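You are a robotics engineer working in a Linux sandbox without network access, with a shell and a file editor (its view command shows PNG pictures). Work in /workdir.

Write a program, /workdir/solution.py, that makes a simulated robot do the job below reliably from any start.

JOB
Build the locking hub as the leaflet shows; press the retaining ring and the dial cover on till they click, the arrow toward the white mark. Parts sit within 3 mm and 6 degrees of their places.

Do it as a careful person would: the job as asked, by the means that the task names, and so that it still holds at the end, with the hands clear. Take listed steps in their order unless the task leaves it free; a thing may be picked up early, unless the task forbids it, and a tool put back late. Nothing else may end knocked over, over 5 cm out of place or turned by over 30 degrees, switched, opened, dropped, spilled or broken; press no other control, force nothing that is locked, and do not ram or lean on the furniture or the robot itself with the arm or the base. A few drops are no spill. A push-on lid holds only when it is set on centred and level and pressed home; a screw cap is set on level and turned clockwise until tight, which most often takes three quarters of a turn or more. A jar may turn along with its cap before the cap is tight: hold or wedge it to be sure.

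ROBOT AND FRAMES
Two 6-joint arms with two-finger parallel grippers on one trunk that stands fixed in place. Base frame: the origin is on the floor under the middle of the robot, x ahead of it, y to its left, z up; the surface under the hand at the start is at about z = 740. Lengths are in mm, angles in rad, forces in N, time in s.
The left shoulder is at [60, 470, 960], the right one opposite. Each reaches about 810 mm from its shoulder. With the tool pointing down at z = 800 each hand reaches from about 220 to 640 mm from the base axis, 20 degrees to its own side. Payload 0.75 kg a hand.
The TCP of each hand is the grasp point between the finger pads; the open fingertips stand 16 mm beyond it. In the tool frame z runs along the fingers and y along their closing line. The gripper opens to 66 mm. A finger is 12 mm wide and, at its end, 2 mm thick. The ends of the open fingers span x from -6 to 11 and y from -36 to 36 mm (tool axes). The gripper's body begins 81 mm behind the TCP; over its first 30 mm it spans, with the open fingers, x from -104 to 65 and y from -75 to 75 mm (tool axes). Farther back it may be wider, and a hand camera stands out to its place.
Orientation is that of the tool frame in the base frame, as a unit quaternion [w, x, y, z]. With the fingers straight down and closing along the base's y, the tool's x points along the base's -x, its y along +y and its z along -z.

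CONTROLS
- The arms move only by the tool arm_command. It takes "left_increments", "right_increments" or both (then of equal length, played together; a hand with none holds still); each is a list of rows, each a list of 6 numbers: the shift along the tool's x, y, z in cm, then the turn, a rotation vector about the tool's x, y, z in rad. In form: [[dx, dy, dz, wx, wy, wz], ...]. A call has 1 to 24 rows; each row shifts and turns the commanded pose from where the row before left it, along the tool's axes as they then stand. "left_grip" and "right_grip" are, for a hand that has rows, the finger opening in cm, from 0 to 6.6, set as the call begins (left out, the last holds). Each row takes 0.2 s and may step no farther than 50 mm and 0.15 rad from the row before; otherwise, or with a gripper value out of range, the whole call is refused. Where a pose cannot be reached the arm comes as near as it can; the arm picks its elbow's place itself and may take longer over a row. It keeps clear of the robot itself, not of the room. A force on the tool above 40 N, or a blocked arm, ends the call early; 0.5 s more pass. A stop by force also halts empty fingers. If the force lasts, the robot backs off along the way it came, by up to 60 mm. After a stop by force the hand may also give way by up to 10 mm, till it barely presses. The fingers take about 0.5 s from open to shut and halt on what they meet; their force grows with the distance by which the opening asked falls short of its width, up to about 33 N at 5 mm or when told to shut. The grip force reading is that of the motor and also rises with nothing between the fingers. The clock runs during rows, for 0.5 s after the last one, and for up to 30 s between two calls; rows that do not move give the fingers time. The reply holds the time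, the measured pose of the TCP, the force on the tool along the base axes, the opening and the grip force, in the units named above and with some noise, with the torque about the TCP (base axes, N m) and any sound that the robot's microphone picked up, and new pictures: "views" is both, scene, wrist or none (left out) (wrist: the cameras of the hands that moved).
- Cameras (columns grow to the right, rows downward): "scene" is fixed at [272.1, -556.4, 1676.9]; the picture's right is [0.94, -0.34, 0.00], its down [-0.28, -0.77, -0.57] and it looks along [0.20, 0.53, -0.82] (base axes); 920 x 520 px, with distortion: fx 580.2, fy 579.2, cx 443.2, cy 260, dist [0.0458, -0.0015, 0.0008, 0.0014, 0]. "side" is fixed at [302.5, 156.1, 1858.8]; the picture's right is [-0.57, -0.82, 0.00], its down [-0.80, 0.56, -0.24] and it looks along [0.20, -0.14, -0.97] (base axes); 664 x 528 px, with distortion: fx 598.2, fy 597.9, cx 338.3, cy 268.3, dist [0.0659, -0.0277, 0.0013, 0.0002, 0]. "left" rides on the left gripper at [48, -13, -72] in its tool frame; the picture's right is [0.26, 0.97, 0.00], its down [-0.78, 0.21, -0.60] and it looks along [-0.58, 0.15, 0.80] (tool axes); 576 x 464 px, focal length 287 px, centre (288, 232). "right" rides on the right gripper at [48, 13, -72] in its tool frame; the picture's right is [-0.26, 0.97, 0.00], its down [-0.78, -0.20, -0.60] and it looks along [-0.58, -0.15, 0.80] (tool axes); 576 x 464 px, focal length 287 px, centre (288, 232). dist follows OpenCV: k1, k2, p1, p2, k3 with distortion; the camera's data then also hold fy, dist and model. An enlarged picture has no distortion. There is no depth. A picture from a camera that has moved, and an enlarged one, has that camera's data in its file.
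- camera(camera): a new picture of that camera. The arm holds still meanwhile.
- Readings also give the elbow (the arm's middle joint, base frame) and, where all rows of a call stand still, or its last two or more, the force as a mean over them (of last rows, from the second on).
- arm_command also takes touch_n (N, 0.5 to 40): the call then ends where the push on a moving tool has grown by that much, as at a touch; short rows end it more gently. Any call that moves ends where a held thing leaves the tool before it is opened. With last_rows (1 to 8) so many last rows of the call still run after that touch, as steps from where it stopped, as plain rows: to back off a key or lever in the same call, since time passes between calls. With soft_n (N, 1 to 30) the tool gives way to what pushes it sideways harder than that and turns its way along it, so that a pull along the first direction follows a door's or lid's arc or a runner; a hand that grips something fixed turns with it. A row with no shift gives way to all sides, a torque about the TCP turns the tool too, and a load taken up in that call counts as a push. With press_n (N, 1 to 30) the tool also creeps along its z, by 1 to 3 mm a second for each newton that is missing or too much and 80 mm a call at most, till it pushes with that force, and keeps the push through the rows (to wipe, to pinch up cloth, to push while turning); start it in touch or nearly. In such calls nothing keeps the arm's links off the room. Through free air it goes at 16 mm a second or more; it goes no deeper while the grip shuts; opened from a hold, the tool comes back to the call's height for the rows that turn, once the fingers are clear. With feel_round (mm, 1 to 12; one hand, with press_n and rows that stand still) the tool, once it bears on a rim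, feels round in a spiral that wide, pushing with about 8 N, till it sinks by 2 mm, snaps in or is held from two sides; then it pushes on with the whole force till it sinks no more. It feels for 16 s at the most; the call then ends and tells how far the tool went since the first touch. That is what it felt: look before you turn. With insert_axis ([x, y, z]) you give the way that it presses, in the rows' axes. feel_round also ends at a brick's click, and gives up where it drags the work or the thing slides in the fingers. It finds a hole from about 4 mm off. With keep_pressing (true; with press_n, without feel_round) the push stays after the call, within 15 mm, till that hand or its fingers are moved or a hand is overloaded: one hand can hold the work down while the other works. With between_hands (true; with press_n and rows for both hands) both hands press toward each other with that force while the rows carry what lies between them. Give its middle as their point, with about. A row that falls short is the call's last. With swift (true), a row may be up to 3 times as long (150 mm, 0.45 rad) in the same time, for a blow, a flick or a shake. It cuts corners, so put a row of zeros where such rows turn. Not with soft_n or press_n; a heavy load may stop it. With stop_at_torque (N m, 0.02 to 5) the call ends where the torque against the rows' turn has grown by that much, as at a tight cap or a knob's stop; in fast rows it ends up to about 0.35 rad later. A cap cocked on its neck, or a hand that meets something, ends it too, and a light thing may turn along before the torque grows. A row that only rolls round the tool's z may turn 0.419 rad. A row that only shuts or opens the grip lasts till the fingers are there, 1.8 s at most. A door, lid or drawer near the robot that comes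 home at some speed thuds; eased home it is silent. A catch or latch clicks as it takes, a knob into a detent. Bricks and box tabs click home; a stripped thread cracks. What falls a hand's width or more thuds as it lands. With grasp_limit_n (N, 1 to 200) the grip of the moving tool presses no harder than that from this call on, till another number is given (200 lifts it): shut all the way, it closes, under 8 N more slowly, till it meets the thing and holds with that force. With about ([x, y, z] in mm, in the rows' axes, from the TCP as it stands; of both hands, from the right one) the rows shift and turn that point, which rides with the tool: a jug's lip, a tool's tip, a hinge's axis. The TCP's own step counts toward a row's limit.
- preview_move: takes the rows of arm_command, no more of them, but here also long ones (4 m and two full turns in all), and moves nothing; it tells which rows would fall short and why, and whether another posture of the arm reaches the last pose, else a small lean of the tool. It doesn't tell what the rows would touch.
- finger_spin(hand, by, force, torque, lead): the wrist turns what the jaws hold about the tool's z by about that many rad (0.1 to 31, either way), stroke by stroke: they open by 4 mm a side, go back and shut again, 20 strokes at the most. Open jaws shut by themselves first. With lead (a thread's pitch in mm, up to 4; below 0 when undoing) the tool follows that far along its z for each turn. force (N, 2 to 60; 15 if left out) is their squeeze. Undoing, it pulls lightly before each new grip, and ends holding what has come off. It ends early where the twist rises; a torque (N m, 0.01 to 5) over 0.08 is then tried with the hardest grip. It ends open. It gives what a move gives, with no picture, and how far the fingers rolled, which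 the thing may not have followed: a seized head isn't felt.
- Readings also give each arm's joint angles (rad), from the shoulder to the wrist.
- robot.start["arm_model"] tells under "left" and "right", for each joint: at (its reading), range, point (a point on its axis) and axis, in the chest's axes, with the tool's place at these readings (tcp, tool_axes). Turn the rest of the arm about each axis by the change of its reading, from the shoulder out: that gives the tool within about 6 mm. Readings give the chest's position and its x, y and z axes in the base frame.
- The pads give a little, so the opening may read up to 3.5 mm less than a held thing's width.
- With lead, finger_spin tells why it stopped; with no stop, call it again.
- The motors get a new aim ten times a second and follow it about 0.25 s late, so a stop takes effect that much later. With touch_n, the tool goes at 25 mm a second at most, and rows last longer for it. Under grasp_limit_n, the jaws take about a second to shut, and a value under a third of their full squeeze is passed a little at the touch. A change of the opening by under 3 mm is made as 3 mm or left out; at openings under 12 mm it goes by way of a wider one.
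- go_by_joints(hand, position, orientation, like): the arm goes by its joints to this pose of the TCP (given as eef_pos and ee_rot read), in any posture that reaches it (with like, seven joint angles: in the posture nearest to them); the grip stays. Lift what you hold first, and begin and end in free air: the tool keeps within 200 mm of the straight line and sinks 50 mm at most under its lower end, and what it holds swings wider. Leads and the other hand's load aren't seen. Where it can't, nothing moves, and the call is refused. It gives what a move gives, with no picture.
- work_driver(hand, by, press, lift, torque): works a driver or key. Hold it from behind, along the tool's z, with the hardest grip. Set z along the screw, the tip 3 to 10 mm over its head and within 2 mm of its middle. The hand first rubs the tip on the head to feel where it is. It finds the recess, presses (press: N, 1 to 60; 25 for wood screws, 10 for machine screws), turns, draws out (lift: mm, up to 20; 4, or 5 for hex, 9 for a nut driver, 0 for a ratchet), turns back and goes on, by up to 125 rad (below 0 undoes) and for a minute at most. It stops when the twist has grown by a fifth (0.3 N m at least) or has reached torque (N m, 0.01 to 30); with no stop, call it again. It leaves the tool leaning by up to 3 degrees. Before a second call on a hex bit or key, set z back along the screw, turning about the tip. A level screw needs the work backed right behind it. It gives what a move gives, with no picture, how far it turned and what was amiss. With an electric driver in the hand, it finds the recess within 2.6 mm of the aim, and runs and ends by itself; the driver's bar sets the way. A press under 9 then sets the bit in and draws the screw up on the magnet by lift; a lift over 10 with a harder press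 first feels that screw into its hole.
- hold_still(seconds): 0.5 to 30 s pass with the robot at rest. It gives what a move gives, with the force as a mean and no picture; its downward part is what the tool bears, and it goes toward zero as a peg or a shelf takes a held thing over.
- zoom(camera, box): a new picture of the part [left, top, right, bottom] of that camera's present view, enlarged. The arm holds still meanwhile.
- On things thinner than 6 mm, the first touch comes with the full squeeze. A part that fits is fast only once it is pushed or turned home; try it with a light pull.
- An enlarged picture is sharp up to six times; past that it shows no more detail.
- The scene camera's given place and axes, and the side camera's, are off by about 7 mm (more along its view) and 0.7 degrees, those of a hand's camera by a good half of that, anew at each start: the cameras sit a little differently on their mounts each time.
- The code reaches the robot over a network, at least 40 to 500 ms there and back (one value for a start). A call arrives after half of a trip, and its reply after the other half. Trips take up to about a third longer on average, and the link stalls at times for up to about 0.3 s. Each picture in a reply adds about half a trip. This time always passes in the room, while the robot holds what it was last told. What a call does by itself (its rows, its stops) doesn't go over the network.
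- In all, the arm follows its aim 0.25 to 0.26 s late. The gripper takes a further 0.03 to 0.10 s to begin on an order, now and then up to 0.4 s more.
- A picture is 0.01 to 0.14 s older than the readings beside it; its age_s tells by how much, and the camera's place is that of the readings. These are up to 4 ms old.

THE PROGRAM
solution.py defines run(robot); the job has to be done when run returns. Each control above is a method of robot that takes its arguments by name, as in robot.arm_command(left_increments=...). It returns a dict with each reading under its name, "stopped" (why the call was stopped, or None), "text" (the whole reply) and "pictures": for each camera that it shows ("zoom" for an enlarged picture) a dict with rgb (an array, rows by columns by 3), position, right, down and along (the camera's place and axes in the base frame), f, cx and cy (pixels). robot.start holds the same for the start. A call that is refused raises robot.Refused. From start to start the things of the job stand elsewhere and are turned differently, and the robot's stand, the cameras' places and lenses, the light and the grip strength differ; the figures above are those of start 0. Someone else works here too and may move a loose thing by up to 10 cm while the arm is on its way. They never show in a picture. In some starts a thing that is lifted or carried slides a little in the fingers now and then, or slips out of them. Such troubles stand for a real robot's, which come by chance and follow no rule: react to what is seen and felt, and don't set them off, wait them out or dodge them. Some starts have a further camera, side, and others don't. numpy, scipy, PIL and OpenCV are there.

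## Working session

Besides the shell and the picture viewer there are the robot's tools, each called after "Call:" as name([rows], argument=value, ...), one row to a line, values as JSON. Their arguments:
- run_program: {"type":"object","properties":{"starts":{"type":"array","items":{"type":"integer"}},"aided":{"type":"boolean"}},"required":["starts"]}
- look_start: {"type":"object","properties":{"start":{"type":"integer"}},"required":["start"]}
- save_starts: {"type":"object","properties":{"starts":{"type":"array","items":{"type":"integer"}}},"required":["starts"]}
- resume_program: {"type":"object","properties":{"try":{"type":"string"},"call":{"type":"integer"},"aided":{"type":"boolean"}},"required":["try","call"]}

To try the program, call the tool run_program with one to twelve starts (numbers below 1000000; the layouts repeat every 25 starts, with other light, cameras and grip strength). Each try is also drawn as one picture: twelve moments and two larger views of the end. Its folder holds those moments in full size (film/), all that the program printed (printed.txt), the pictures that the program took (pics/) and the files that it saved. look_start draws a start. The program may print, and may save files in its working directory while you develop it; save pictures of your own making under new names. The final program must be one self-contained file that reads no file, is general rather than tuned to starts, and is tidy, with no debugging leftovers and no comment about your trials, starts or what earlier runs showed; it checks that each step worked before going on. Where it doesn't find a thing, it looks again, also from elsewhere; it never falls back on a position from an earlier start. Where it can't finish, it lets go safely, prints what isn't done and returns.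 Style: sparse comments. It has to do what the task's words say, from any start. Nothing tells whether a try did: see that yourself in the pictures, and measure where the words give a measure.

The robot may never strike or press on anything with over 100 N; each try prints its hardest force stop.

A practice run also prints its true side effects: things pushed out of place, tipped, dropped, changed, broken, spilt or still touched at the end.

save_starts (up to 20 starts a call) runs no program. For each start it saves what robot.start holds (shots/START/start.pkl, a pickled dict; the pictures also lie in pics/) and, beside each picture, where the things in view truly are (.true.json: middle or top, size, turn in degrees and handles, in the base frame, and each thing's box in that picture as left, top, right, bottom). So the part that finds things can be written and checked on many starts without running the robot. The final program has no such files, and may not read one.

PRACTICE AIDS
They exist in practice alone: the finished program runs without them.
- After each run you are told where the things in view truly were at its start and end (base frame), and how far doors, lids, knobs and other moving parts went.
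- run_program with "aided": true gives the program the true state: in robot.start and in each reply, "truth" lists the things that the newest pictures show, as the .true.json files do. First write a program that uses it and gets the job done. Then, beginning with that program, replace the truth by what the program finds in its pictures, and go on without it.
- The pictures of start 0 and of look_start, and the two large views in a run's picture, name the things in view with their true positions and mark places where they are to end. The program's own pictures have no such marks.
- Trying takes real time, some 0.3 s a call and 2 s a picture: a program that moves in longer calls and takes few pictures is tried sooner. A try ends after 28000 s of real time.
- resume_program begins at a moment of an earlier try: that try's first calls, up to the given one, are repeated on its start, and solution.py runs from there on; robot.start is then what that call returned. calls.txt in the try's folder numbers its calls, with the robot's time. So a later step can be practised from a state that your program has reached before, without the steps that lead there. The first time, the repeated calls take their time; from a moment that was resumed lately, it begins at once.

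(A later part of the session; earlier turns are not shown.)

```bash
cd /workdir; ls dev dev/src; wc -l dev/src/*.py; cat dev/mk.sh dev/res.sh dev/brief.sh
```

```text
dev:
R.pkl
a1.py
a2.py
a3.py
a4.py
base0.py
base1.py
bias.py
brief.sh
c1.py
dbg.py
dims.py
e10.py
e2.py
e3.py
e4.py
e5.py
e6.py
e7.py
e8.py
e9.py
ed.py
exp.py
k1.py
lib.py
m1.py
m2.py
m3.py
m4.py
m5.py
mk.sh
mont.py
prof
res.sh
resume.txt
src
st.py
stub.py
t1.py
t2.py
t3.py
t4.py
t5.py
t6.py
util.py
vis.py
x21.npy
x31.npy
x68.npy
x79.npy
x89.npy
x98.npy
xC.npy

dev/src:
p0.py
p1.py
p2.py
p3.py
p4.py
p5.py
   63 dev/src/p0.py
  126 dev/src/p1.py
  343 dev/src/p2.py
  102 dev/src/p3.py
  184 dev/src/p4.py
  376 dev/src/p5.py
 1194 total
#!/bin/sh
cd /workdir/dev; cat src/p*.py "$@" > ../solution.py
#!/bin/bash
# res.sh RUNPREFIX CALL
ls /workdir/runs/$1*/state_$2.pkl > /workdir/dev/resume.txt && cat /workdir/dev/resume.txt && cd /workdir/dev && ./mk.sh dbg.py
#!/bin/bash
# brief.sh RUNPREFIX [fromline]: main lines of a log
for d in /workdir/runs/$1*; do echo "== $d"; grep -E '^[0-9]+ |plan|!!|watch|see_seat|press|descend False|survey|Error|Failed|Again' $d/log.txt | sed -E 's/descend False.* ([^ ]+ [^ ]+ [^ ]+)$/descend False .. \1/' | cut -c1-${W:-150}; done
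```

```bash
cd /workdir/dev/src; cat p0.py p1.py
```

```text
"""Builds the locking hub. Lengths are in mm, angles in rad, poses are 4 x 4 matrices in the base frame."""
import cv2
import numpy as np
from numpy.linalg import inv, norm
from scipy.spatial.transform import Rotation

DEG = np.pi / 180
UP = np.array([0.0, 0.0, 1.0])
TABLE = 740.0


    """A step didn't work and is worth another try."""


class Failed(Exception):
    """The job can't be finished."""


def pose(at=(0, 0, 0), turn=(0, 0, 0)):
    m = np.eye(4)
    m[:3, :3] = cv2.Rodrigues(np.array(turn, float))[0]
    m[:3, 3] = at
    return m


def spin(angle):
    return pose(turn=(0, 0, angle))


def rotvec(m):
    return Rotation.from_matrix(m[:3, :3]).as_rotvec()


def apply(m, points):
    return np.asarray(points, float) @ m[:3, :3].T + m[:3, 3]


def raised(m, height):
    return pose((0, 0, height)) @ m


def wrap(angle, period=2 * np.pi):
    return (angle + period / 2) % period - period / 2


def heading(m):
    return np.arctan2(m[1, 0] - m[0, 1], m[0, 0] + m[1, 1])


def tilt(m):
    return np.arccos(np.clip(m[2, 2], -1, 1))


def level(m):
    return pose(m[:3, 3], (0, 0, heading(m)))


def between(a, b, t):
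    m = a @ pose(turn=t * rotvec(inv(a) @ b))
    m[:3, 3] = a[:3, 3] + t * (b[:3, 3] - a[:3, 3])
    return m


class Arm:
    """Kinematics and motion of one arm. Friction makes each joint trail its aim, so the aim is set ahead by that much."""

    AXES = (2, 1, 1, 0, 1, 0)
    STIFFNESS = np.array([80, 115, 150, 60, 60, 20]) * 1000.0
    FLANGE = pose(turn=(0, np.pi / 2, 0))

    def __init__(self, robot, side):
        self.robot, self.side = robot, side
        model = robot.start['arm_model'][side]
        joints = np.array(model['point']) + robot.start['chest position']
        tcp = np.array(model['tcp']) + robot.start['chest position']
        self.shoulder = joints[1]
        self.links = (0, norm(joints[3] - joints[1]), norm(joints[5] - joints[3]), 0, norm(tcp - joints[5]), 0)
        self.clicked = False
        self.read(robot.start)
        self.aim = self.q.copy()

    def forward(self, q):
        """Tool pose, Jacobian and joint places."""
        m, axes, places = pose(self.shoulder), [], []
        for axis, angle, length in zip(self.AXES, q, self.links):
            axes.append(m[:3, axis])
            places.append(m[:3, 3])
            m = m @ pose(turn=np.eye(3)[axis] * angle) @ pose((length, 0, 0))
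        axes, places = np.array(axes), np.array(places)
        return m @ self.FLANGE, np.vstack([np.cross(axes, m[:3, 3] - places).T, axes.T]), places

    def inverse(self, goal):
        """Joint angles for a tool pose; a pose that is too far gives a stretched elbow."""
        _, upper, fore, _, hand, _ = self.links
        d = goal[:3, 3] - hand * goal[:3, 2] - self.shoulder
        bend = np.arccos(np.clip((d @ d - upper ** 2 - fore ** 2) / (2 * upper * fore), -1, 1))
        waist = np.arctan2(d[1], d[0])
        pitch = -np.arctan2(d[2], norm(d[:2])) - np.arctan2(fore * np.sin(bend), upper + fore * np.cos(bend))
        w = inv(spin(waist) @ pose(turn=(0, pitch + bend, 0))) @ goal @ self.FLANGE.T
        return np.array([waist, pitch, bend, np.arctan2(w[1, 0], -w[2, 0]), np.arccos(np.clip(w[0, 0], -1, 1)),
                         np.arctan2(w[0, 1], w[0, 2])])

    def read(self, reply):
        self.reply = reply
        w, x, y, z = reply[self.side + '_ee_rot']
        self.tool = pose(reply[self.side + '_eef_pos'], Rotation.from_quat([x, y, z, w]).as_rotvec())
        self.q = self.inverse(self.tool)
        self.width = reply[self.side + '_width']
        self.force = np.array(reply[self.side + '_ft_force'])
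        self.clicked |= any(line.startswith('heard') and ('snap' in line or 'click' in line) for line in reply['text'].split('\n'))

    def lag(self, q, way):
        """How far the aim of each joint lies ahead of it while it moves in the given way."""
        radius = norm(self.forward(q)[2][4, :2] - self.shoulder[:2])
        lifting = 0.005 + 0.000063 * radius
        return way * np.array([0.003, 0.012 if way[1] > 0 else lifting, 0.008, 0.002, 0.006, 0.002])

    def send(self, aims, grip=None, **options):
        rows, m = [], self.forward(self.aim)[0]
        for aim in aims:
            start, goal = m, self.forward(aim)[0]
            step = inv(start) @ goal
            count = int(max(norm(step[:3, 3]) / 48, norm(rotvec(step)) / 0.14)) + 1
            for i in range(1, count + 1):
                n = between(start, goal, i / count)
                step, m = inv(m) @ n, n
                rows.append(np.r_[step[:3, 3] / 10, rotvec(step)].tolist())
        if grip is not None:
            options[self.side + '_grip'] = float(np.clip(grip, 0, 66)) / 10
        self.aim = np.array(aims[-1])
        for i in range(0, len(rows), 24):
            self.read(self.robot.arm_command(**{self.side + '_increments': rows[i:i + 24]}, **options))
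            if self.reply['stopped']:
                self.aim = self.q
                break

    def follow(self, path, **options):
        """Runs through joint positions in free air; where the joints end tells where their aim lies."""
        last, way, run, aims = self.q, np.zeros(6), np.zeros(6), []
        for q in path:
            step = q - last
            now = np.where(abs(step) > 0.001, np.sign(step), way)
            run = run * (now == way) + abs(step)
            aims.append(q + np.where(now != 0, self.lag(q, now), self.aim - self.q))
            last, way = q, now
        self.send(aims, **options)
        if not self.reply['stopped']:
            lead = np.clip(self.aim - self.q, self.lag(last, -np.ones(6)), self.lag(last, np.ones(6)))
            self.aim = self.q + np.where(run > 0.02, self.lag(last, way), lead)

    def straight(self, start, goal, step=25):
        count = int(max(norm(goal[:3, 3] - start[:3, 3]), 250 * norm(rotvec(inv(start) @ goal))) / step) + 1
        return [self.inverse(between(start, goal, i / count)) for i in range(1, count + 1)]

    def line(self, *goals, step=25, **options):
        self.follow([q for a, b in zip((self.tool,) + goals, goals) for q in self.straight(a, b, step)], **options)

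    def within_reach(self, goal):
        """The pose, drawn back toward the shoulder if it lies too far."""
        d = goal[:3, 3] - self.links[4] * goal[:3, 2] - self.shoulder
        most = np.sqrt(max((self.links[1] + self.links[2] - 5) ** 2 - d[2] ** 2, 1))
        return pose((*(d[:2] * min(0, most / norm(d[:2]) - 1)), 0)) @ goal

    def steer(self, aside, down):
        """A small step down and aside. The hand swings about the wrist, whose joints have the least friction."""
        hand = self.links[4] * self.tool[:3, 2]
        turn = np.cross(UP, (*aside, 0)) / hand[2]
        step = np.linalg.solve(self.forward(self.q)[1], np.r_[aside, np.cross(turn, hand)[2] - down, turn])
        aim = self.aim + step
        aim[1] = max(aim[1], self.q[1] + 0.004)
        self.send([(self.aim + aim) / 2, aim])

    def press(self, force):
        """Sets the aim ahead so that the tool pushes straight down with about this force."""
        missing = np.array([0, 0, force]) - self.mean_force()
        self.send([self.aim - self.forward(self.q)[1][:3].T @ (missing * (0.25, 0.25, 0.8)) / self.STIFFNESS] * 4)

    def mean_force(self):
        return np.array(self.reply.get(self.side + '_mean force', self.force))

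    def grip(self, width, **options):
        self.send([self.aim], grip=width, **options)

    def facing(self, at, lean, swing=0.0):
        """Tool pose at a place, leaning away from the shoulder, with the camera on the near side."""
        d = np.subtract(at, self.shoulder)
        return pose(at, (0, 0, np.arctan2(d[1], d[0]) + swing)) @ pose(turn=(0, np.pi - lean, 0))
```

```bash
cd /workdir/dev/src; cat p2.py p3.py
```

```text
def circle(radius, z, at=(0, 0)):
    a = np.linspace(0, 2 * np.pi, int(8 + 2 * round(radius / 5) * 5), endpoint=False)
    c, s = np.cos(a), np.sin(a)
    return np.c_[at[0] + radius * c, at[1] + radius * s, z + 0 * a, -s, c, 0 * a, 0 * a]


def stroke(a, b, count):
    along = np.subtract(b, a)
    t = np.linspace(0, 1, count + 2)[1:-1, None]
    return np.c_[a + t * along, np.tile(along / norm(along), (count, 1)), 0 * t]


def polyline(corners, z, count):
    return np.vstack([stroke((*a, z), (*b, z), count) for a, b in zip(corners, corners[1:])])


def toothed(root, tip, width, count, phase=0.0):
    h = width / 2
    foot, edge = np.sqrt(root ** 2 - h ** 2), np.arcsin(h / root)
    a = np.linspace(edge, 2 * np.pi / count - edge, 2 + 36 // count)[1:-1]
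    tooth = np.vstack([polyline([(foot, -h), (tip, -h), (tip, h), (foot, h)], 0, 3),
                       np.c_[root * np.cos(a), root * np.sin(a), 0 * a, -np.sin(a), np.cos(a), 0 * a, 0 * a]])
    turns = [spin(phase + 2 * np.pi * k / count) for k in range(count)]
    return np.vstack([np.c_[apply(m, tooth[:, :3]), apply(m, tooth[:, 3:6]), tooth[:, 6]] for m in turns])


def bevelled(wall, size):
    """The top edge of a wall with a chamfer; the size is below zero for the wall of a hole."""
    outward = np.cross(wall[:, 3:6], UP)
    return np.c_[wall[:, :3] - size * outward, wall[:, 3:6] * np.sign(size), np.full(len(wall), abs(size))]


def around(radius, count, phase=0.0):
    return [(radius * np.cos(a), radius * np.sin(a)) for a in phase + np.arange(count) * 2 * np.pi / count]


# Colours beside that of the table: log(red / green) and log(blue / green), and how much these vary.
GREY = (-0.12, 0.2), (0.07, 0.09)
BRASS = (0.03, -0.15), (0.25, 0.45)
GREEN = (-0.6, -0.24), (0.25, 0.2)
YELLOW = (0, -0.75), (0.12, 0.3)
RED = (1, 0.15), (0.4, 0.25)


class Shape:
    """Edges (point, tangent, chamfer) and a body of upright tubes (x, y, inner, outer, bottom, top); z = 0 is the top face."""

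    def __init__(self, edges, tubes, period=0.0, tint=GREY):
        self.edges = np.vstack(edges)
        self.tubes = np.array(tubes, float)
        self.period, self.tint = period, np.array(tint)
        self.height = -self.tubes[:, 4].min()
        self.radius = (norm(self.tubes[:, :2], axis=1) + self.tubes[:, 3]).max()

    def hull(self, place, margin=0.0):
        """Points round the body."""
        return apply(place, [(x, y, z) for x, y in around(self.radius + margin, 12) for z in (-self.height, self.tubes[:, 5].max())])

    def hides(self, place, points, eye, margin):
        """Which points lie behind the body, seen from the eye."""
        p, e = apply(inv(place), points)[:, None], apply(inv(place), eye)
        ray = e - p
        inner, outer, bottom, top = self.tubes[:, 2:].T
        first = np.maximum((bottom - margin - p[..., 2]) / ray[..., 2], 0)
        last = (top + margin - p[..., 2]) / ray[..., 2]
        start, run = p[..., :2] - self.tubes[:, :2], ray[..., :2]
        nearest = np.clip(-(start * run).sum(2) / (run * run).sum(2), first, last)
        a, b, c = (norm(start + t[..., None] * run, axis=2) for t in (first, last, nearest))
        return ((last > first) & (c < outer + margin) & (np.maximum(a, b) > inner - margin)).any(1)


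def annulus(inner, outer, height, tint, inner_chamfer=0.1, outer_chamfer=0.1, foot=0.0):
    return Shape([bevelled(circle(outer, 0), outer_chamfer), bevelled(circle(inner, 0), -inner_chamfer),
                  circle(outer, foot + outer_chamfer - height), circle(inner, foot + inner_chamfer - height)],
                 [(0, 0, inner, outer, -height, 0)], tint=tint)


STUDS = around(81.1, 8, 22.5 * DEG)
HUB = Shape([bevelled(circle(50, 0), 0.85), bevelled(toothed(37.9, 43.45, 13, 6, 30 * DEG), -0.85), circle(50, -32.2),
             bevelled(circle(12.7, 3.5), 1.1)], [(0, 0, 37.9, 50, -33, 0), (0, 0, 0, 12.7, -33, 3.5)], 60 * DEG)
STUD_EDGES = np.vstack([bevelled(circle(6.8, -23, at), 1.8) for at in STUDS])
STUDDED_HUB = Shape([HUB.edges, STUD_EDGES], [*HUB.tubes] + [(x, y, 0, 6.8, -56, -24) for x, y in STUDS], np.pi)
COVERED_HUB = Shape([STUD_EDGES, circle(50, -32.2), circle(96.6, -55.7)], STUDDED_HUB.tubes, np.pi)
WASHER = annulus(16.25, 27, 4, BRASS, 0.8)
GEAR = Shape([bevelled(toothed(22.25, 25.85, 5.1, 12), 0.7), bevelled(toothed(13.2, 15.9, 7.1, 6), -0.7)],
             [(0, 0, 13, 25.5, -26, 0)], 60 * DEG)
RING = annulus(13.1, 20, 5, BRASS, 0.8, 0.3)
RETURN_SPRING = annulus(29, 31.5, 14, GREEN, foot=0.8)
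CLUTCH = Shape([bevelled(toothed(37.25, 42.5, 11.65, 6), 0.7), bevelled(toothed(22.75, 26.35, 6.5, 12), -0.7)],
               [(0, 0, 22.7, 37.3, -12, 0)] + [(x, y, 0, 6.2, -12, 0) for x, y in around(37.5, 6)], 60 * DEG)
CUP = Shape([bevelled(circle(31, 0), 0.5), circle(31, -15.2), bevelled(circle(11.9, 10.3), 1.5)],
            [(0, 0, 0, 31, -16, 0), (0, 0, 0, 11.9, 0, 9)])
DIAL_SPRING = annulus(13, 15, 12, YELLOW, foot=0.6)
DIAL = Shape([polyline([(26.1, 6.2), (-26.1, 6.2), (-26.1, -6.2), (26.1, -6.2), (26.1, 6.2)], 18.1, 10),
              polyline([(8, 5), (8, -5), (22.5, 0), (8, 5)], 18.1, 7)], [(x, 0, 0, 6.4, 0, 18) for x in range(-21, 22, 7)], 2 * np.pi)
COVER = Shape([circle(46, 0), circle(50, -3), circle(50, -26.8), circle(27.7, 0.3), DIAL.edges],
              [(0, 0, 0, 50, -27, -3), (0, 0, 0, 46, -4, 0), (0, 0, 0, 27.3, 0, 3), (0, 0, 0, 37, -34, -27), *DIAL.tubes], np.pi, RED)
RAILS = Shape([bevelled(polyline([(-30, y - 4), (30, y - 4), (30, y + 4), (-30, y + 4), (-30, y - 4)], 0, 12), 0.8) for y in (-13, 13)],
              [(x, y, 0, 4, -10, 0) for x in range(-26, 27, 13) for y in (-13, 13)], np.pi)


def finger(side, width, depth):
    """Corners of a finger's section at a depth behind its tip, in the tool frame."""
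    return [(x, side * (width / 2 + y), 16 - depth) for x in (-1.45 - 0.326 * depth, 8.1 + 0.2 * depth)
            for y in (0, 2 + 0.45 * depth)]


class View:
    """A picture with its camera; finds shapes in it by their edges."""

    def __init__(self, picture, correction=np.eye(4), table=None):
        self.image = picture['rgb'].astype(np.float32)
        self.camera = pose(picture['position'])
        self.camera[:3, :3] = Rotation.from_matrix(np.c_[picture['right'], picture['down'], picture['along']]).as_matrix()
        self.camera = correction @ self.camera
        self.focal = np.array([picture['f'], picture.get('fy', picture['f'])])
        self.centre = np.array([picture['cx'], picture['cy']]) - 0.5
        self.distortion = picture.get('dist')
        self.clear = np.ones(self.image.shape[:2], np.uint8)
        self.table, self.cache = table, {}

    @property
    def eye(self):
        return self.camera[:3, 3]

    def project(self, points):
        c = (points - self.eye) @ self.camera[:3, :3]
        xy = np.clip(c[..., :2] / np.maximum(c[..., 2:], 1), -9, 9)
        if self.distortion is not None:
            r2 = np.minimum((xy ** 2).sum(-1, keepdims=True), 1.5)
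            xy = xy * (1 + self.distortion[0] * r2 + self.distortion[1] * r2 ** 2)
        return xy * self.focal + self.centre

    def sample(self, image, pixels):
        pixels = pixels.astype(np.float32)
        return cv2.remap(image, pixels.reshape(len(pixels), -1, 2), None, cv2.INTER_LINEAR,
                         borderMode=cv2.BORDER_REPLICATE).reshape(pixels.shape[:-1] + image.shape[2:])

    def open_at(self, pixels):
        size = np.array(self.clear.shape[::-1])
        inside = ((pixels > 2) & (pixels < size - 3)).all(-1)
        u, v = np.moveaxis(np.clip(pixels, 0, size - 1).astype(int), -1, 0)
        return inside & (self.clear[v, u] > 0)

    def box(self, points):
        """A box for an enlarged picture that holds the points."""
        size = np.array(self.clear.shape[::-1])
        pixels = np.clip(self.project(np.asarray(points)), 0, size)
        half = size / 2 * np.clip((np.ptp(pixels, axis=0) / size).max(), 0.17, 1)
        middle = np.clip((pixels.max(0) + pixels.min(0)) / 2, half, size - half)
        return [int(x) for x in (*(middle - half), *(middle + half))]

    def mask_fingers(self, hand, width):
        for side in (-1, 1):
            corners = self.project(apply(hand, finger(side, width, -1) + finger(side, width, 70)))
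            hull = cv2.convexHull(corners.astype(np.int32))
            cv2.fillConvexPoly(self.clear, hull, 0)
            cv2.polylines(self.clear, [hull], True, 0, int(self.focal[0] / 40) + 1)

    def shown(self, shape, place, others=()):
        """The edges of a shape that are in sight."""
        points = apply(place, shape.edges[:, :3])
        seen = self.open_at(self.project(points)) & ~shape.hides(place, points, self.eye, -0.25)
        for other, at in others:
            seen &= ~other.hides(at, points, self.eye, 0.8)
        return seen

    def trace(self, edges, place):
        """Where edges lie in the picture, their normals there, and how wide their chamfers show along these."""
        points, tangents = edges[:, :3], edges[:, 3:6]
        outward = np.cross(tangents, UP)
        pixels = self.project(apply(place, points))
        along = self.project(apply(place, points + 0.1 * tangents)) - pixels
        normals = along[:, ::-1] * [1, -1] / (norm(along, axis=1, keepdims=True) + 1e-9)
        foot = self.project(apply(place, points + edges[:, 6:] * (outward - UP))) - pixels
        facing = ((apply(inv(place), self.eye) - points) * (outward + UP)).sum(1) > 0
        return pixels, normals, (foot * normals).sum(1) * facing

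    def scale(self, place):
        return self.focal[0] / norm(place[:3, 3] - self.eye)

    def blurred(self, sigma):
        octaves = round(3 * np.log2(max(sigma, 0.7) / 0.7)) / 3
        if octaves not in self.cache:
            self.cache[octaves] = cv2.GaussianBlur(self.image, (0, 0), 0.7 * 2 ** octaves)
        return self.cache[octaves]

    def likeness(self, shape, colours):
        return np.exp(-(((chroma(colours) - self.table - shape.tint[0]) / shape.tint[1]) ** 2).sum(-1) / 2)

    def has_colour(self, shape, place):
        pixels = self.project(apply(place, circle(shape.tubes[0, 2:4].mean(), 0)[:, :3]))
        return self.likeness(shape, self.sample(self.blurred(0.7), pixels)).mean() > 0.12

    def score(self, shape, place, others=()):
        """From 0 to 1: how well the picture's edges follow those of the shape."""
        edges = shape.edges[self.shown(shape, place, others)]
        if len(edges) < 0.15 * len(shape.edges):
            return 0.0
        pixels, normals, band = self.trace(edges, place)
        pixels = np.stack([pixels, pixels + band[:, None] * normals], 1)
        step = max(1.0, 0.35 * self.scale(place))
        image = self.blurred(step * 0.8)
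        across, along = (((self.sample(image, pixels + step * d) - self.sample(image, pixels - step * d)) ** 2).sum(2)
                         for d in (normals[:, None], normals[:, None, ::-1] * [1, -1]))
        merit = (across - along) / (across + along + 12 ** 2)
        return merit[np.arange(len(edges)), (across + along).argmax(1)].sum() / (len(edges) + 8)

    def nearest_edges(self, pixels, normals, band, reach):
        """Along each normal, where the clearest edge near the expected one is, and how clear it is."""
        offsets = band[:, None] / 2 + (reach + abs(band[:, None]) / 2) * np.linspace(-1, 1, 41)
        line = pixels[:, None] + offsets[..., None] * normals[:, None]
        sigma = max(reach / 7, 0.7)
        slope = norm(np.gradient(self.sample(self.blurred(sigma), line), axis=1), axis=2)
        slope *= self.open_at(line) * sigma / (offsets[:, 1:2] - offsets[:, :1])
        beyond = np.maximum(abs(offsets - band[:, None] / 2) - abs(band[:, None]) / 2, 0)
        crest = np.pad((slope[:, 1:-1] >= slope[:, 2:]) & (slope[:, 1:-1] > slope[:, :-2]), ((0, 0), (1, 1)))
        best = np.arange(len(line)), (crest * slope * np.exp(-(beyond / reach) ** 2)).argmax(1)
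        return line[best], np.minimum((crest * slope)[best] / 6, 1)

    def refine(self, shape, place, spread, ranges, others=(), prior=None):
        """Draws the shape onto the nearest edges. spread: how far position (x, y, z), tilt (x, y) and turn may be off."""
        prior = place if prior is None else prior
        spread = np.array(spread, float)
        for reach in ranges:
            edges = shape.edges[self.shown(shape, place, others)]
            if len(edges) < 12:
                break
            scale = self.scale(place)
            reach = max(reach * scale, 1.5)
            pixels, normals, band = self.trace(edges, place)
            targets, weight = self.nearest_edges(pixels, normals, band, reach)
            soft = max(reach / 6, 0.12 * scale, 0.3)

            def misfit(m):
                return ((targets - self.project(apply(m, edges[:, :3]))) * normals).sum(1) / soft

            for _ in range(3):
                r = misfit(place)
                jacobian = np.array([(misfit(stepped(place, d)) - r) / 1e-3 for d in np.eye(6) * 1e-3]).T * spread
                r = off_bevel(r, band / soft, max(reach / 3, 1.5) / soft)
                w = weight / (1 + (r / 2) ** 2) / 6
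                off = np.r_[place[:3, 3] - prior[:3, 3], rotvec(place @ inv(prior))] / np.maximum(spread, 1e-9)
                step = np.linalg.solve(jacobian.T * w @ jacobian + np.eye(6), jacobian.T * w @ r + off * (spread > 0))
                place = stepped(place, -step * spread)
        return place

    def locate(self, shape, guess, reach, spread, others=(), turn=None, heights=(0,)):
        """The best place of a shape near a guess, and its score."""
        best = 0.0, guess
        spread = (*spread[:3], spread[3], spread[3], 0.1 * (shape.period > 0))
        for cell in (0.7, 1.5):
            cell = max(cell, 0.8 / self.scale(guess), reach / 70)
            for height in heights:
                for place in self.search(shape, raised(guess, height), reach, cell, others, turn):
                    place = self.refine(shape, place, spread, (3.5 * cell, 2.5 * cell, 1.7 * cell), others)
                    if self.score(shape, place, others) > max(best[0] - 0.25, 0.15):
                        place = self.refine(shape, place, spread, (1.5, 1, 0.7, 0.5, 0.4), others)
                        best = max(best, (self.score(shape, place, others), place), key=lambda found: found[0])
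                if best[0] > 0.7:
                    return best
        return best

    def plan(self, centre, reach, cell):
        """The picture as seen from above on the level plane through a centre, and where it is known."""
        x, y = (np.arange(-int(r / cell), int(r / cell) + 1) * cell for r in reach)
        pixels = self.project(centre + np.stack(np.broadcast_arrays(x[:, None], y, 0), -1))
        image = self.blurred(0.4 * cell * self.scale(pose(centre)))
        return self.sample(image, pixels), self.open_at(pixels)

    def scan(self, shape, centre, reach, cell=1.5):
        """Places in a wide level field that have the round outline and the colour of a shape, the likeliest first."""
        image, known = self.plan(centre, np.add(reach, shape.radius), cell)
        span = np.arange(-int(shape.radius / cell) - 2, int(shape.radius / cell) + 3) * cell
        z = span[:, None] + 1j * span
        walls = shape.tubes[0, 2:4]
        outline, face = (sum(np.exp(-((abs(z) - r) / cell) ** 2) for r in radii if r) for radii in (walls, [walls.mean()]))
        outline = outline / outline.sum() * np.exp(2j * np.angle(z))
        field = direction_field(image, known)
        fit = cv2.filter2D(field[..., 0], -1, outline.real) + cv2.filter2D(field[..., 1], -1, outline.imag)
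        fit *= cv2.filter2D(cv2.dilate(self.likeness(shape, image) * known, np.ones((3, 3))), -1, face / face.sum())
        middle = (np.array(fit.shape) - 1) / 2
        return [(fit[peak], pose(centre + (*(cell * (peak - middle)), 0))) for peak in peaks(fit, 12, 21) if fit[peak] > 0.04]

    def search(self, shape, place, reach, cell, others=(), turn=None, keep=3):
        """The likeliest places of a shape within reach of a guess, shifted level and turned."""
        count = int(reach / cell)
        rim = int((shape.radius + 1.5 * shape.height) / cell) + 2
        image, known = self.plan(place[:3, 3], [(count + rim + 0.5) * cell] * 2, cell)
        field = direction_field(image, known)
        step = 2 * cell / shape.radius
        turn = shape.period / 2 if turn is None else min(turn, shape.period / 2)
        best, angles = np.full((2 * count + 1,) * 2, -1.0), np.zeros((2 * count + 1,) * 2)
        for angle in np.arange(-int(turn / step), int(turn / step) + 1) * step:
            m = place @ spin(angle)
            edges = shape.edges[self.shown(shape, m, others)]
            a, b = (apply(m, edges[:, :3] + ahead * edges[:, 3:6]) - self.eye for ahead in (0, 0.1))
            a, b = ((v * (place[2, 3] - self.eye[2]) / v[:, 2:] + self.eye - place[:3, 3])[:, :2] for v in (a, b))
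            total = np.zeros(best.shape, np.float32)
            cells = np.clip(np.round(a / cell).astype(int) + rim, 0, 2 * rim)
            for (i, j), twice in zip(cells, 2 * np.arctan2(*(b - a).T[::-1])):
                window = field[i:i + 2 * count + 1, j:j + 2 * count + 1]
                total -= window @ np.float32([np.cos(twice), np.sin(twice)])
            total /= len(edges) + 8
            angles[total > best], best = angle, np.maximum(best, total)
        return [pose(((i - count) * cell, (j - count) * cell, 0)) @ place @ spin(angles[i, j]) for i, j in peaks(best, keep)]


def chroma(colours):
    logs = np.log(colours + 8)
    return logs[..., ::2] - logs[..., 1:2]


def table_colour(picture):
    image, known = View(picture).plan(np.array([500, -100, TABLE]), (220, 480), 5)
    return chroma(np.median(image[known & (image[..., 0] > 1.1 * image[..., 2]) & (image[..., 0] > 50)], axis=0))


def off_bevel(offset, band, blur):
    """Offsets from the nearer edge of a chamfer, or from its middle where the two blur into one."""
    nearer = np.where(abs(offset - band) < abs(offset), offset - band, offset)
    return np.where(abs(band) > blur, nearer, offset - band / 2)


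def stepped(place, step):
    m = pose(turn=step[3:]) @ place
    m[:3, 3] = place[:3, 3] + step[:3]
    return m


def direction_field(image, known):
    """Per cell, the doubled angle of the colour gradient as a vector that is long at clear edges."""
    gx, gy = cv2.Sobel(image, -1, 0, 1) / 4, cv2.Sobel(image, -1, 1, 0) / 4
    xx, yy, xy = (gx * gx).sum(2), (gy * gy).sum(2), (gx * gy).sum(2)
    known = cv2.erode(known.astype(np.uint8), np.ones((3, 3)))
    return cv2.GaussianBlur(np.dstack([xx - yy, 2 * xy]) * (known / (xx + yy + 20 ** 2))[..., None], (0, 0), 0.8)


def peaks(values, keep, apart=5):
    i, j = np.nonzero(values >= cv2.dilate(values, np.ones((apart, apart))))
    return [(i[k], j[k]) for k in np.argsort(-values[i, j])[:keep]]


FINGER_EDGES = Shape([np.vstack([stroke(finger(side, 66, 0)[k], finger(side, 66, 27)[k], 16) for k in (0, 3)]
                                + [stroke(finger(side, 66, 0)[0], finger(side, 66, 0)[2], 12)]) for side in (-1, 1)],
                     [(0, 0, 0, 0, -99, -99)])
BODY = [(x, y, z) for x in np.linspace(-104, 65, 7) for y in np.linspace(-75, 75, 7) for z in (-81, -111)]


def gripper_points(width):
    return np.array(BODY + [p for side in (-1, 1) for depth in (0, 5, 10, 20, 35, 50, 70) for p in finger(side, width, depth)])


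class Hand(Arm):
    """An arm with its camera. The hand truly lies at the read tool pose times the sag, which is learnt from level things."""

    def __init__(self, robot, side):
        super().__init__(robot, side)
        self.sag = np.eye(4)
        self.lens = View(robot.start['pictures'][side], inv(self.tool))
        self.table = table_colour(robot.start['pictures'][side])
        self.mount = None
        self.held = None

    @property
    def at(self):
        return self.tool @ self.sag

    def correction(self):
        return self.at @ pose((0, 0, 0) if self.mount is None else self.mount) @ inv(self.tool)

    def look(self, points=None):
        """A new view from the hand's camera, enlarged to the given points."""
        if points is None:
            picture = self.robot.camera(camera=self.side)['pictures'][self.side]
        else:
            picture = self.robot.zoom(camera=self.side, box=self.lens.box(apply(inv(self.correction() @ self.tool), points)))
            picture = picture['pictures']['zoom']
        if self.mount is None:
            self.calibrate(picture)
        view = View(picture, self.correction(), self.table)
        view.mask_fingers(self.at, self.width)
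        return view

    def calibrate(self, picture):
        """Finds where the camera sits on its mount from the outline of the open fingers."""
        view = View(picture, inv(self.tool))
        view.image = np.dstack([3 * np.clip(view.image.max(2), 25, 75)] * 3)
        fits = [view.refine(FINGER_EDGES, pose(shift), (5, 5, 5, 0, 0, 0), (8, 6, 4, 3, 2, 1, 0.7, 0.7))
                for shift in [(0, 0, 0), (4, 0, 3), (-4, 0, -3), (0, 4, 0), (0, -4, 0)]]
        best = max(fits, key=lambda m: view.score(FINGER_EDGES, m))
        if self.width > 65 and view.score(FINGER_EDGES, best) > 0.6:
            self.mount = -best[:3, 3]

    def level_by(self, place, view):
        """Takes a thing that was seen as truly level, corrects the sag, and returns its corrected place."""
        centre = pose(self.at[:3, 3])
        turn = centre @ pose(turn=np.cross(place[:3, 2], UP)) @ inv(centre)
        self.sag = inv(self.tool) @ turn @ self.at
        view.camera = turn @ view.camera
        return turn @ place

    def send(self, aims, grip=None, **options):
        super().send(aims, grip, **options)
        if self.held and self.width < self.held[0].width - 6:
            part = self.held[0]
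            self.release(part.width + 4)
            part.place = None
            raise Again(f'the {part.name} is not in the fingers')

    def release(self, opening):
        (part, grip), self.held = self.held, None
        part.place = self.at @ grip
        self.grip(opening)

    def aimed(self, goal):
        return goal @ inv(self.sag)

    def move(self, *goals, **options):
        self.line(*[self.within_reach(self.aimed(goal)) for goal in goals], **options)

    def offset(self, goal):
        return self.aimed(goal)[:3, 3] - self.tool[:3, 3]

    def descend(self, goal, gate=None, within=0.9, firm=6.0):
        """Steers down onto a goal, passing a gate height over it only when in line; tells whether nothing stopped it."""
        behind = 0
        for _ in range(50):
            error = self.offset(goal)
            height, off = -error[2], norm(error[:2])
            if height < (0.4 if gate else 1.5):
                return True
            down = np.clip(0.8 * height, 1.2, 3)
            if gate and off > within and gate - 0.5 < height < gate + 4:
                down, within = 0, within + 0.1
            self.steer(0.6 * error[:2] * (off > 0.4), down)
            behind = max(0, behind + down - (height + self.offset(goal)[2]) - 0.2)
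            if self.reply['stopped'] or behind > 1 and self.force[2] > firm:
                break
        return False

    def rise(self, height):
        self.move(raised(self.at, min(12, height / 2)), raised(self.at, height), step=10)
```

```bash
cd /workdir/dev/src; cat p4.py
```

```text
LEANS = np.array([-44, -37, -29, -20, -10, 0, 8, 14, 19, 24, 29, 34, 39]) * DEG
ANY_WAY = np.arange(0, 360, 15) * DEG
ACROSS_RAILS = np.array([-10, 0, 10, 170, 180, 190]) * DEG
STAND = 175.0


class Part:
    """A part, how it is gripped, and the heights of its top face over the hub's rim as it goes in."""

    def __init__(self, name, shape, width, depth, entry, release, seat, ways=ANY_WAY, turns=ANY_WAY, handle=0.0,
                 wall=0.0, length=None, push=None, clicks=False):
        self.name, self.shape, self.width, self.depth, self.handle, self.wall = name, shape, width, depth, handle, wall
        self.entry, self.release, self.seat, self.push, self.clicks = entry, release, seat, push, clicks
        self.ways, self.turns, self.length = ways, turns, length or width
        self.place, self.missed, self.doubted = None, [], []

    def span(self, grasp):
        return self.length if abs(grasp[0, 1]) > 0.7 else self.width

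    def opening(self, grasp):
        return min(66, self.span(grasp) + (14 if self.wall else 18))

    def grasp(self, way, lean):
        """The hand's pose in the part's frame."""
        hand = pose(turn=(0, np.pi - lean, 0))
        face = apply(hand, [(x, 0, 16 - t) for t in np.arange(0, 20, 0.25)
                            for x in np.linspace(-1.45 - 0.326 * t, 8.1 + 0.2 * t, 20)])
        lowest = face[:, 2].min()
        middle = face[face[:, 2] < lowest + self.depth, 0].mean()
        return spin(way) @ pose((-middle, -self.wall, self.handle - self.depth - lowest)) @ hand


def sixths(phase):
    return (np.arange(0, 360, 60) + phase) * DEG


def make_parts():
    return [
        Part('thrust washer', WASHER, 54, 4.0, entry=7.5, release=-3, seat=-30),
        Part('drive gear', GEAR, 51, 11, entry=29.5, release=5, seat=-3, ways=ANY_WAY[1::2], turns=sixths(30), push=36),
        Part('retaining ring', RING, 40, 4.4, entry=8.5, release=3, seat=2, push=31, clicks=True),
        Part('return spring', RETURN_SPRING, 63, 6.5, entry=14, release=3, seat=-20.5),
        Part('clutch ring', CLUTCH, 15, 6, entry=12, release=8.5, seat=-6.5, ways=sixths(0), turns=sixths(30), wall=30, push=58),
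        Part('cam cup', CUP, 24, 8, entry=16, release=10, seat=9, handle=10),
        Part('dial spring', DIAL_SPRING, 30, 7, entry=31, release=22, seat=20.3, push=26),
        Part('dial cover', COVER, 13, 10.5, entry=43, release=29.5, seat=27.3, ways=ANY_WAY[::6], turns=(0,), handle=18,
             length=54, push=0, clicks=True),
    ]


def clearance(points, posts):
    """The least distance from points to upright posts (x, y, radius, top)."""
    near = posts[norm(posts[:, :2] - points[:, :2].mean(0), axis=1) < posts[:, 2] + 200]
    beside = np.hypot(points[:, :1] - near[:, 0], points[:, 1:2] - near[:, 1]) - near[:, 2]
    above = points[:, 2:] - near[:, 3]
    return np.where(np.minimum(beside, above) > 0, np.hypot(beside, above), np.maximum(beside, above)).min(initial=99)


def strain(hand, goal):
    """A cost for the arm's posture at a pose and a little above it."""
    _, _, _, forearm, pitch, roll = hand.inverse(goal)
    bend = hand.inverse(raised(goal, 20))[2]
    barred = bend < 0.25 or pitch < 0.15 or pitch > 2.1 or abs(forearm) > 2.3 or abs(roll) > 2.75
    lean = np.pi - tilt(goal)
    grazing = max(0, lean - 0.5) * (goal[2, 0] < 0)
    return (100 * barred + (grazing / 0.1) ** 2 + (max(0, 0.75 - bend) / 0.16) ** 2 + (max(0, 0.45 - pitch) / 0.12) ** 2
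            + forearm ** 2 + (roll / 1.5) ** 2 + (lean / 0.45) ** 2)


class Planner:
    """Chooses grasps and paths among the things on the table."""

    def __init__(self, hands, parts):
        self.hands, self.parts = hands, parts
        self.hub = None
        self.board = np.zeros((0, 4))

    def posts(self, without=None):
        if self.hub is None:
            return np.array([(500, 0, 900, TABLE + 110)])
        x, y, z = self.hub[:3, 3]
        posts = [(x, y, 50, z + 4), (x, y, 97, z - 55)]
        posts += [(*apply(self.hub, (u, v, 0))[:2], 7, z - 23) for u, v in STUDS]
        posts += [(*apply(self.hub, (u, v, 0))[:2], 22, z - 76) for u in (-86, -60, 60, 86) for v in (-86, -60, 60, 86)]
        for part in self.parts:
            if part is not without and part.place is not None:
                posts += [(*apply(part.place, (u, v, 0))[:2], r, part.place[2, 3] + top + r * np.sin(tilt(part.place)))
                          for u, v, _, r, _, top in part.shape.tubes]
        return np.vstack([posts, self.board])

    def cost(self, hand, goal, width, posts):
        cost = strain(hand, goal)
        if cost < 100:
            points = apply(goal, gripper_points(width))
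            cost += (max(0, 9 - clearance(points, posts)) / 2.5) ** 2
            cost += (max(0, TABLE + 12 - points[:len(BODY), 2].min()) / 3) ** 2
            cost += (max(0, STAND - points[:, 0].min()) / 8) ** 2
        return cost

    def picks(self, hand, part, place, posts):
        """The grasps of a part that a hand can take, with their costs."""
        found = []
        for lean in LEANS:
            base = part.grasp(0, lean)
            for way in part.ways:
                grasp = spin(way) @ base
                cost = self.cost(hand, place @ grasp, part.opening(grasp), posts) + 2 * (part.span(grasp) > part.width)
                cost += 5 * sum(abs(closing @ (place @ grasp)[:3, 1]) > 0.95 for closing in part.missed)
                if cost < 100:
                    found.append((cost, grasp))
        return sorted(found, key=lambda pick: pick[0])

    def best_turn(self, part, grasp):
        """The cost and the turn of the easiest way to set a grasped part in."""
        over = raised(self.hub, part.entry)
        return min((strain(self.hands['right'], over @ spin(turn) @ grasp), turn) for turn in part.turns)

    def direct(self, part, place, posts):
        best = 200.0, None
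        for cost, grasp in self.picks(self.hands['right'], part, place, posts):
            if cost < best[0]:
                best = min(best, (cost + self.best_turn(part, grasp)[0], grasp), key=lambda way: way[0])
        return best

    def free_spots(self, part, posts):
        spots = []
        for x in range(300, 640, 20):
            for y in range(-480, 200, 20):
                room = (np.hypot(posts[:, 0] - x, posts[:, 1] - y) - posts[:, 2]).min() - part.shape.radius
                reach = [norm(hand.shoulder[:2] - (x, y)) for hand in self.hands.values()]
                if room > 15:
                    spots.append((max(0, 60 - room) / 10 + abs(reach[1] - 530) / 25, max(0, reach[0] - 560) / 25, x, y))
        chosen = []
        for key in (lambda spot: spot[0] + spot[1], lambda spot: spot[0]):
            count = len(chosen) + 5
            for spot in sorted(spots, key=key):
                if len(chosen) < count and all(norm(np.subtract(spot[2:], other)) > 45 for other in chosen):
                    chosen.append(spot[2:])
        return chosen

    def plan(self, part):
        """The hand and grasp to take a part with, and a place to set it down at first if it can't go in from there."""
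        posts = self.posts(part)
        cost, grasp = self.direct(part, part.place, posts)
        best = cost if cost < 100 else 300, self.hands['right'], grasp, None
        if cost < 9:
            return best[1:]
        picks = [(cost, hand, grasp) for hand in self.hands.values()
                 for cost, grasp in self.picks(hand, part, part.place, posts)[:8]]
        period = np.diff(part.turns)[0] if len(part.turns) > 1 else 2 * np.pi
        for x, y in self.free_spots(part, posts):
            for turn in np.arange(0, period - 0.01, 15 * DEG):
                spot = pose((x, y, TABLE + part.shape.height), (0, 0, turn))
                onward = 5 + self.direct(part, spot, posts)[0]
                for cost, hand, grasp in picks:
                    for again in part.turns:
                        if onward + cost < best[0]:
                            put = self.cost(hand, spot @ spin(again) @ grasp, part.opening(grasp), posts)
                            best = min(best, (onward + cost + put, hand, grasp, spot @ spin(again)), key=lambda way: way[0])
        if best[0] >= 300:
            raise Failed(f'the {part.name} is out of reach')
        return best[1:]

    def travel(self, hand, *goals):
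        """Takes a hand over everything to the first goal and straight on through the others."""
        points = gripper_points(hand.width)
        part, grip = hand.held or (None, None)
        if part:
            points = np.vstack([points, part.shape.hull(grip)])
        posts = np.vstack([self.posts(part), (*hand.shoulder[:2], 2000, TABLE)])
        goals = [hand.within_reach(hand.aimed(goal)) for goal in goals]
        for height in np.arange(min(hand.tool[2, 3], goals[0][2, 3]), 1060, 15):
            start, end = (hand.within_reach(raised(m, max(0, height - m[2, 3]))) for m in (hand.tool, goals[0]))
            a, b = hand.inverse(start), hand.inverse(end)
            count = int(max(abs(b - a)[:3].max() / 0.06, abs(b - a).sum() / 0.14)) + 1
            across = [a + (b - a) * i / count for i in range(count + 1)]
            if min(clearance(apply(hand.forward(q)[0], points), posts) for q in across) > 18:
                break
        path = hand.straight(hand.tool, start) + across[1:]
        hand.follow(path + [q for m, n in zip([end] + goals, goals) for q in hand.straight(m, n, 20)])
        if hand.reply['stopped']:
            raise Again('the arm was stopped on its way')
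```

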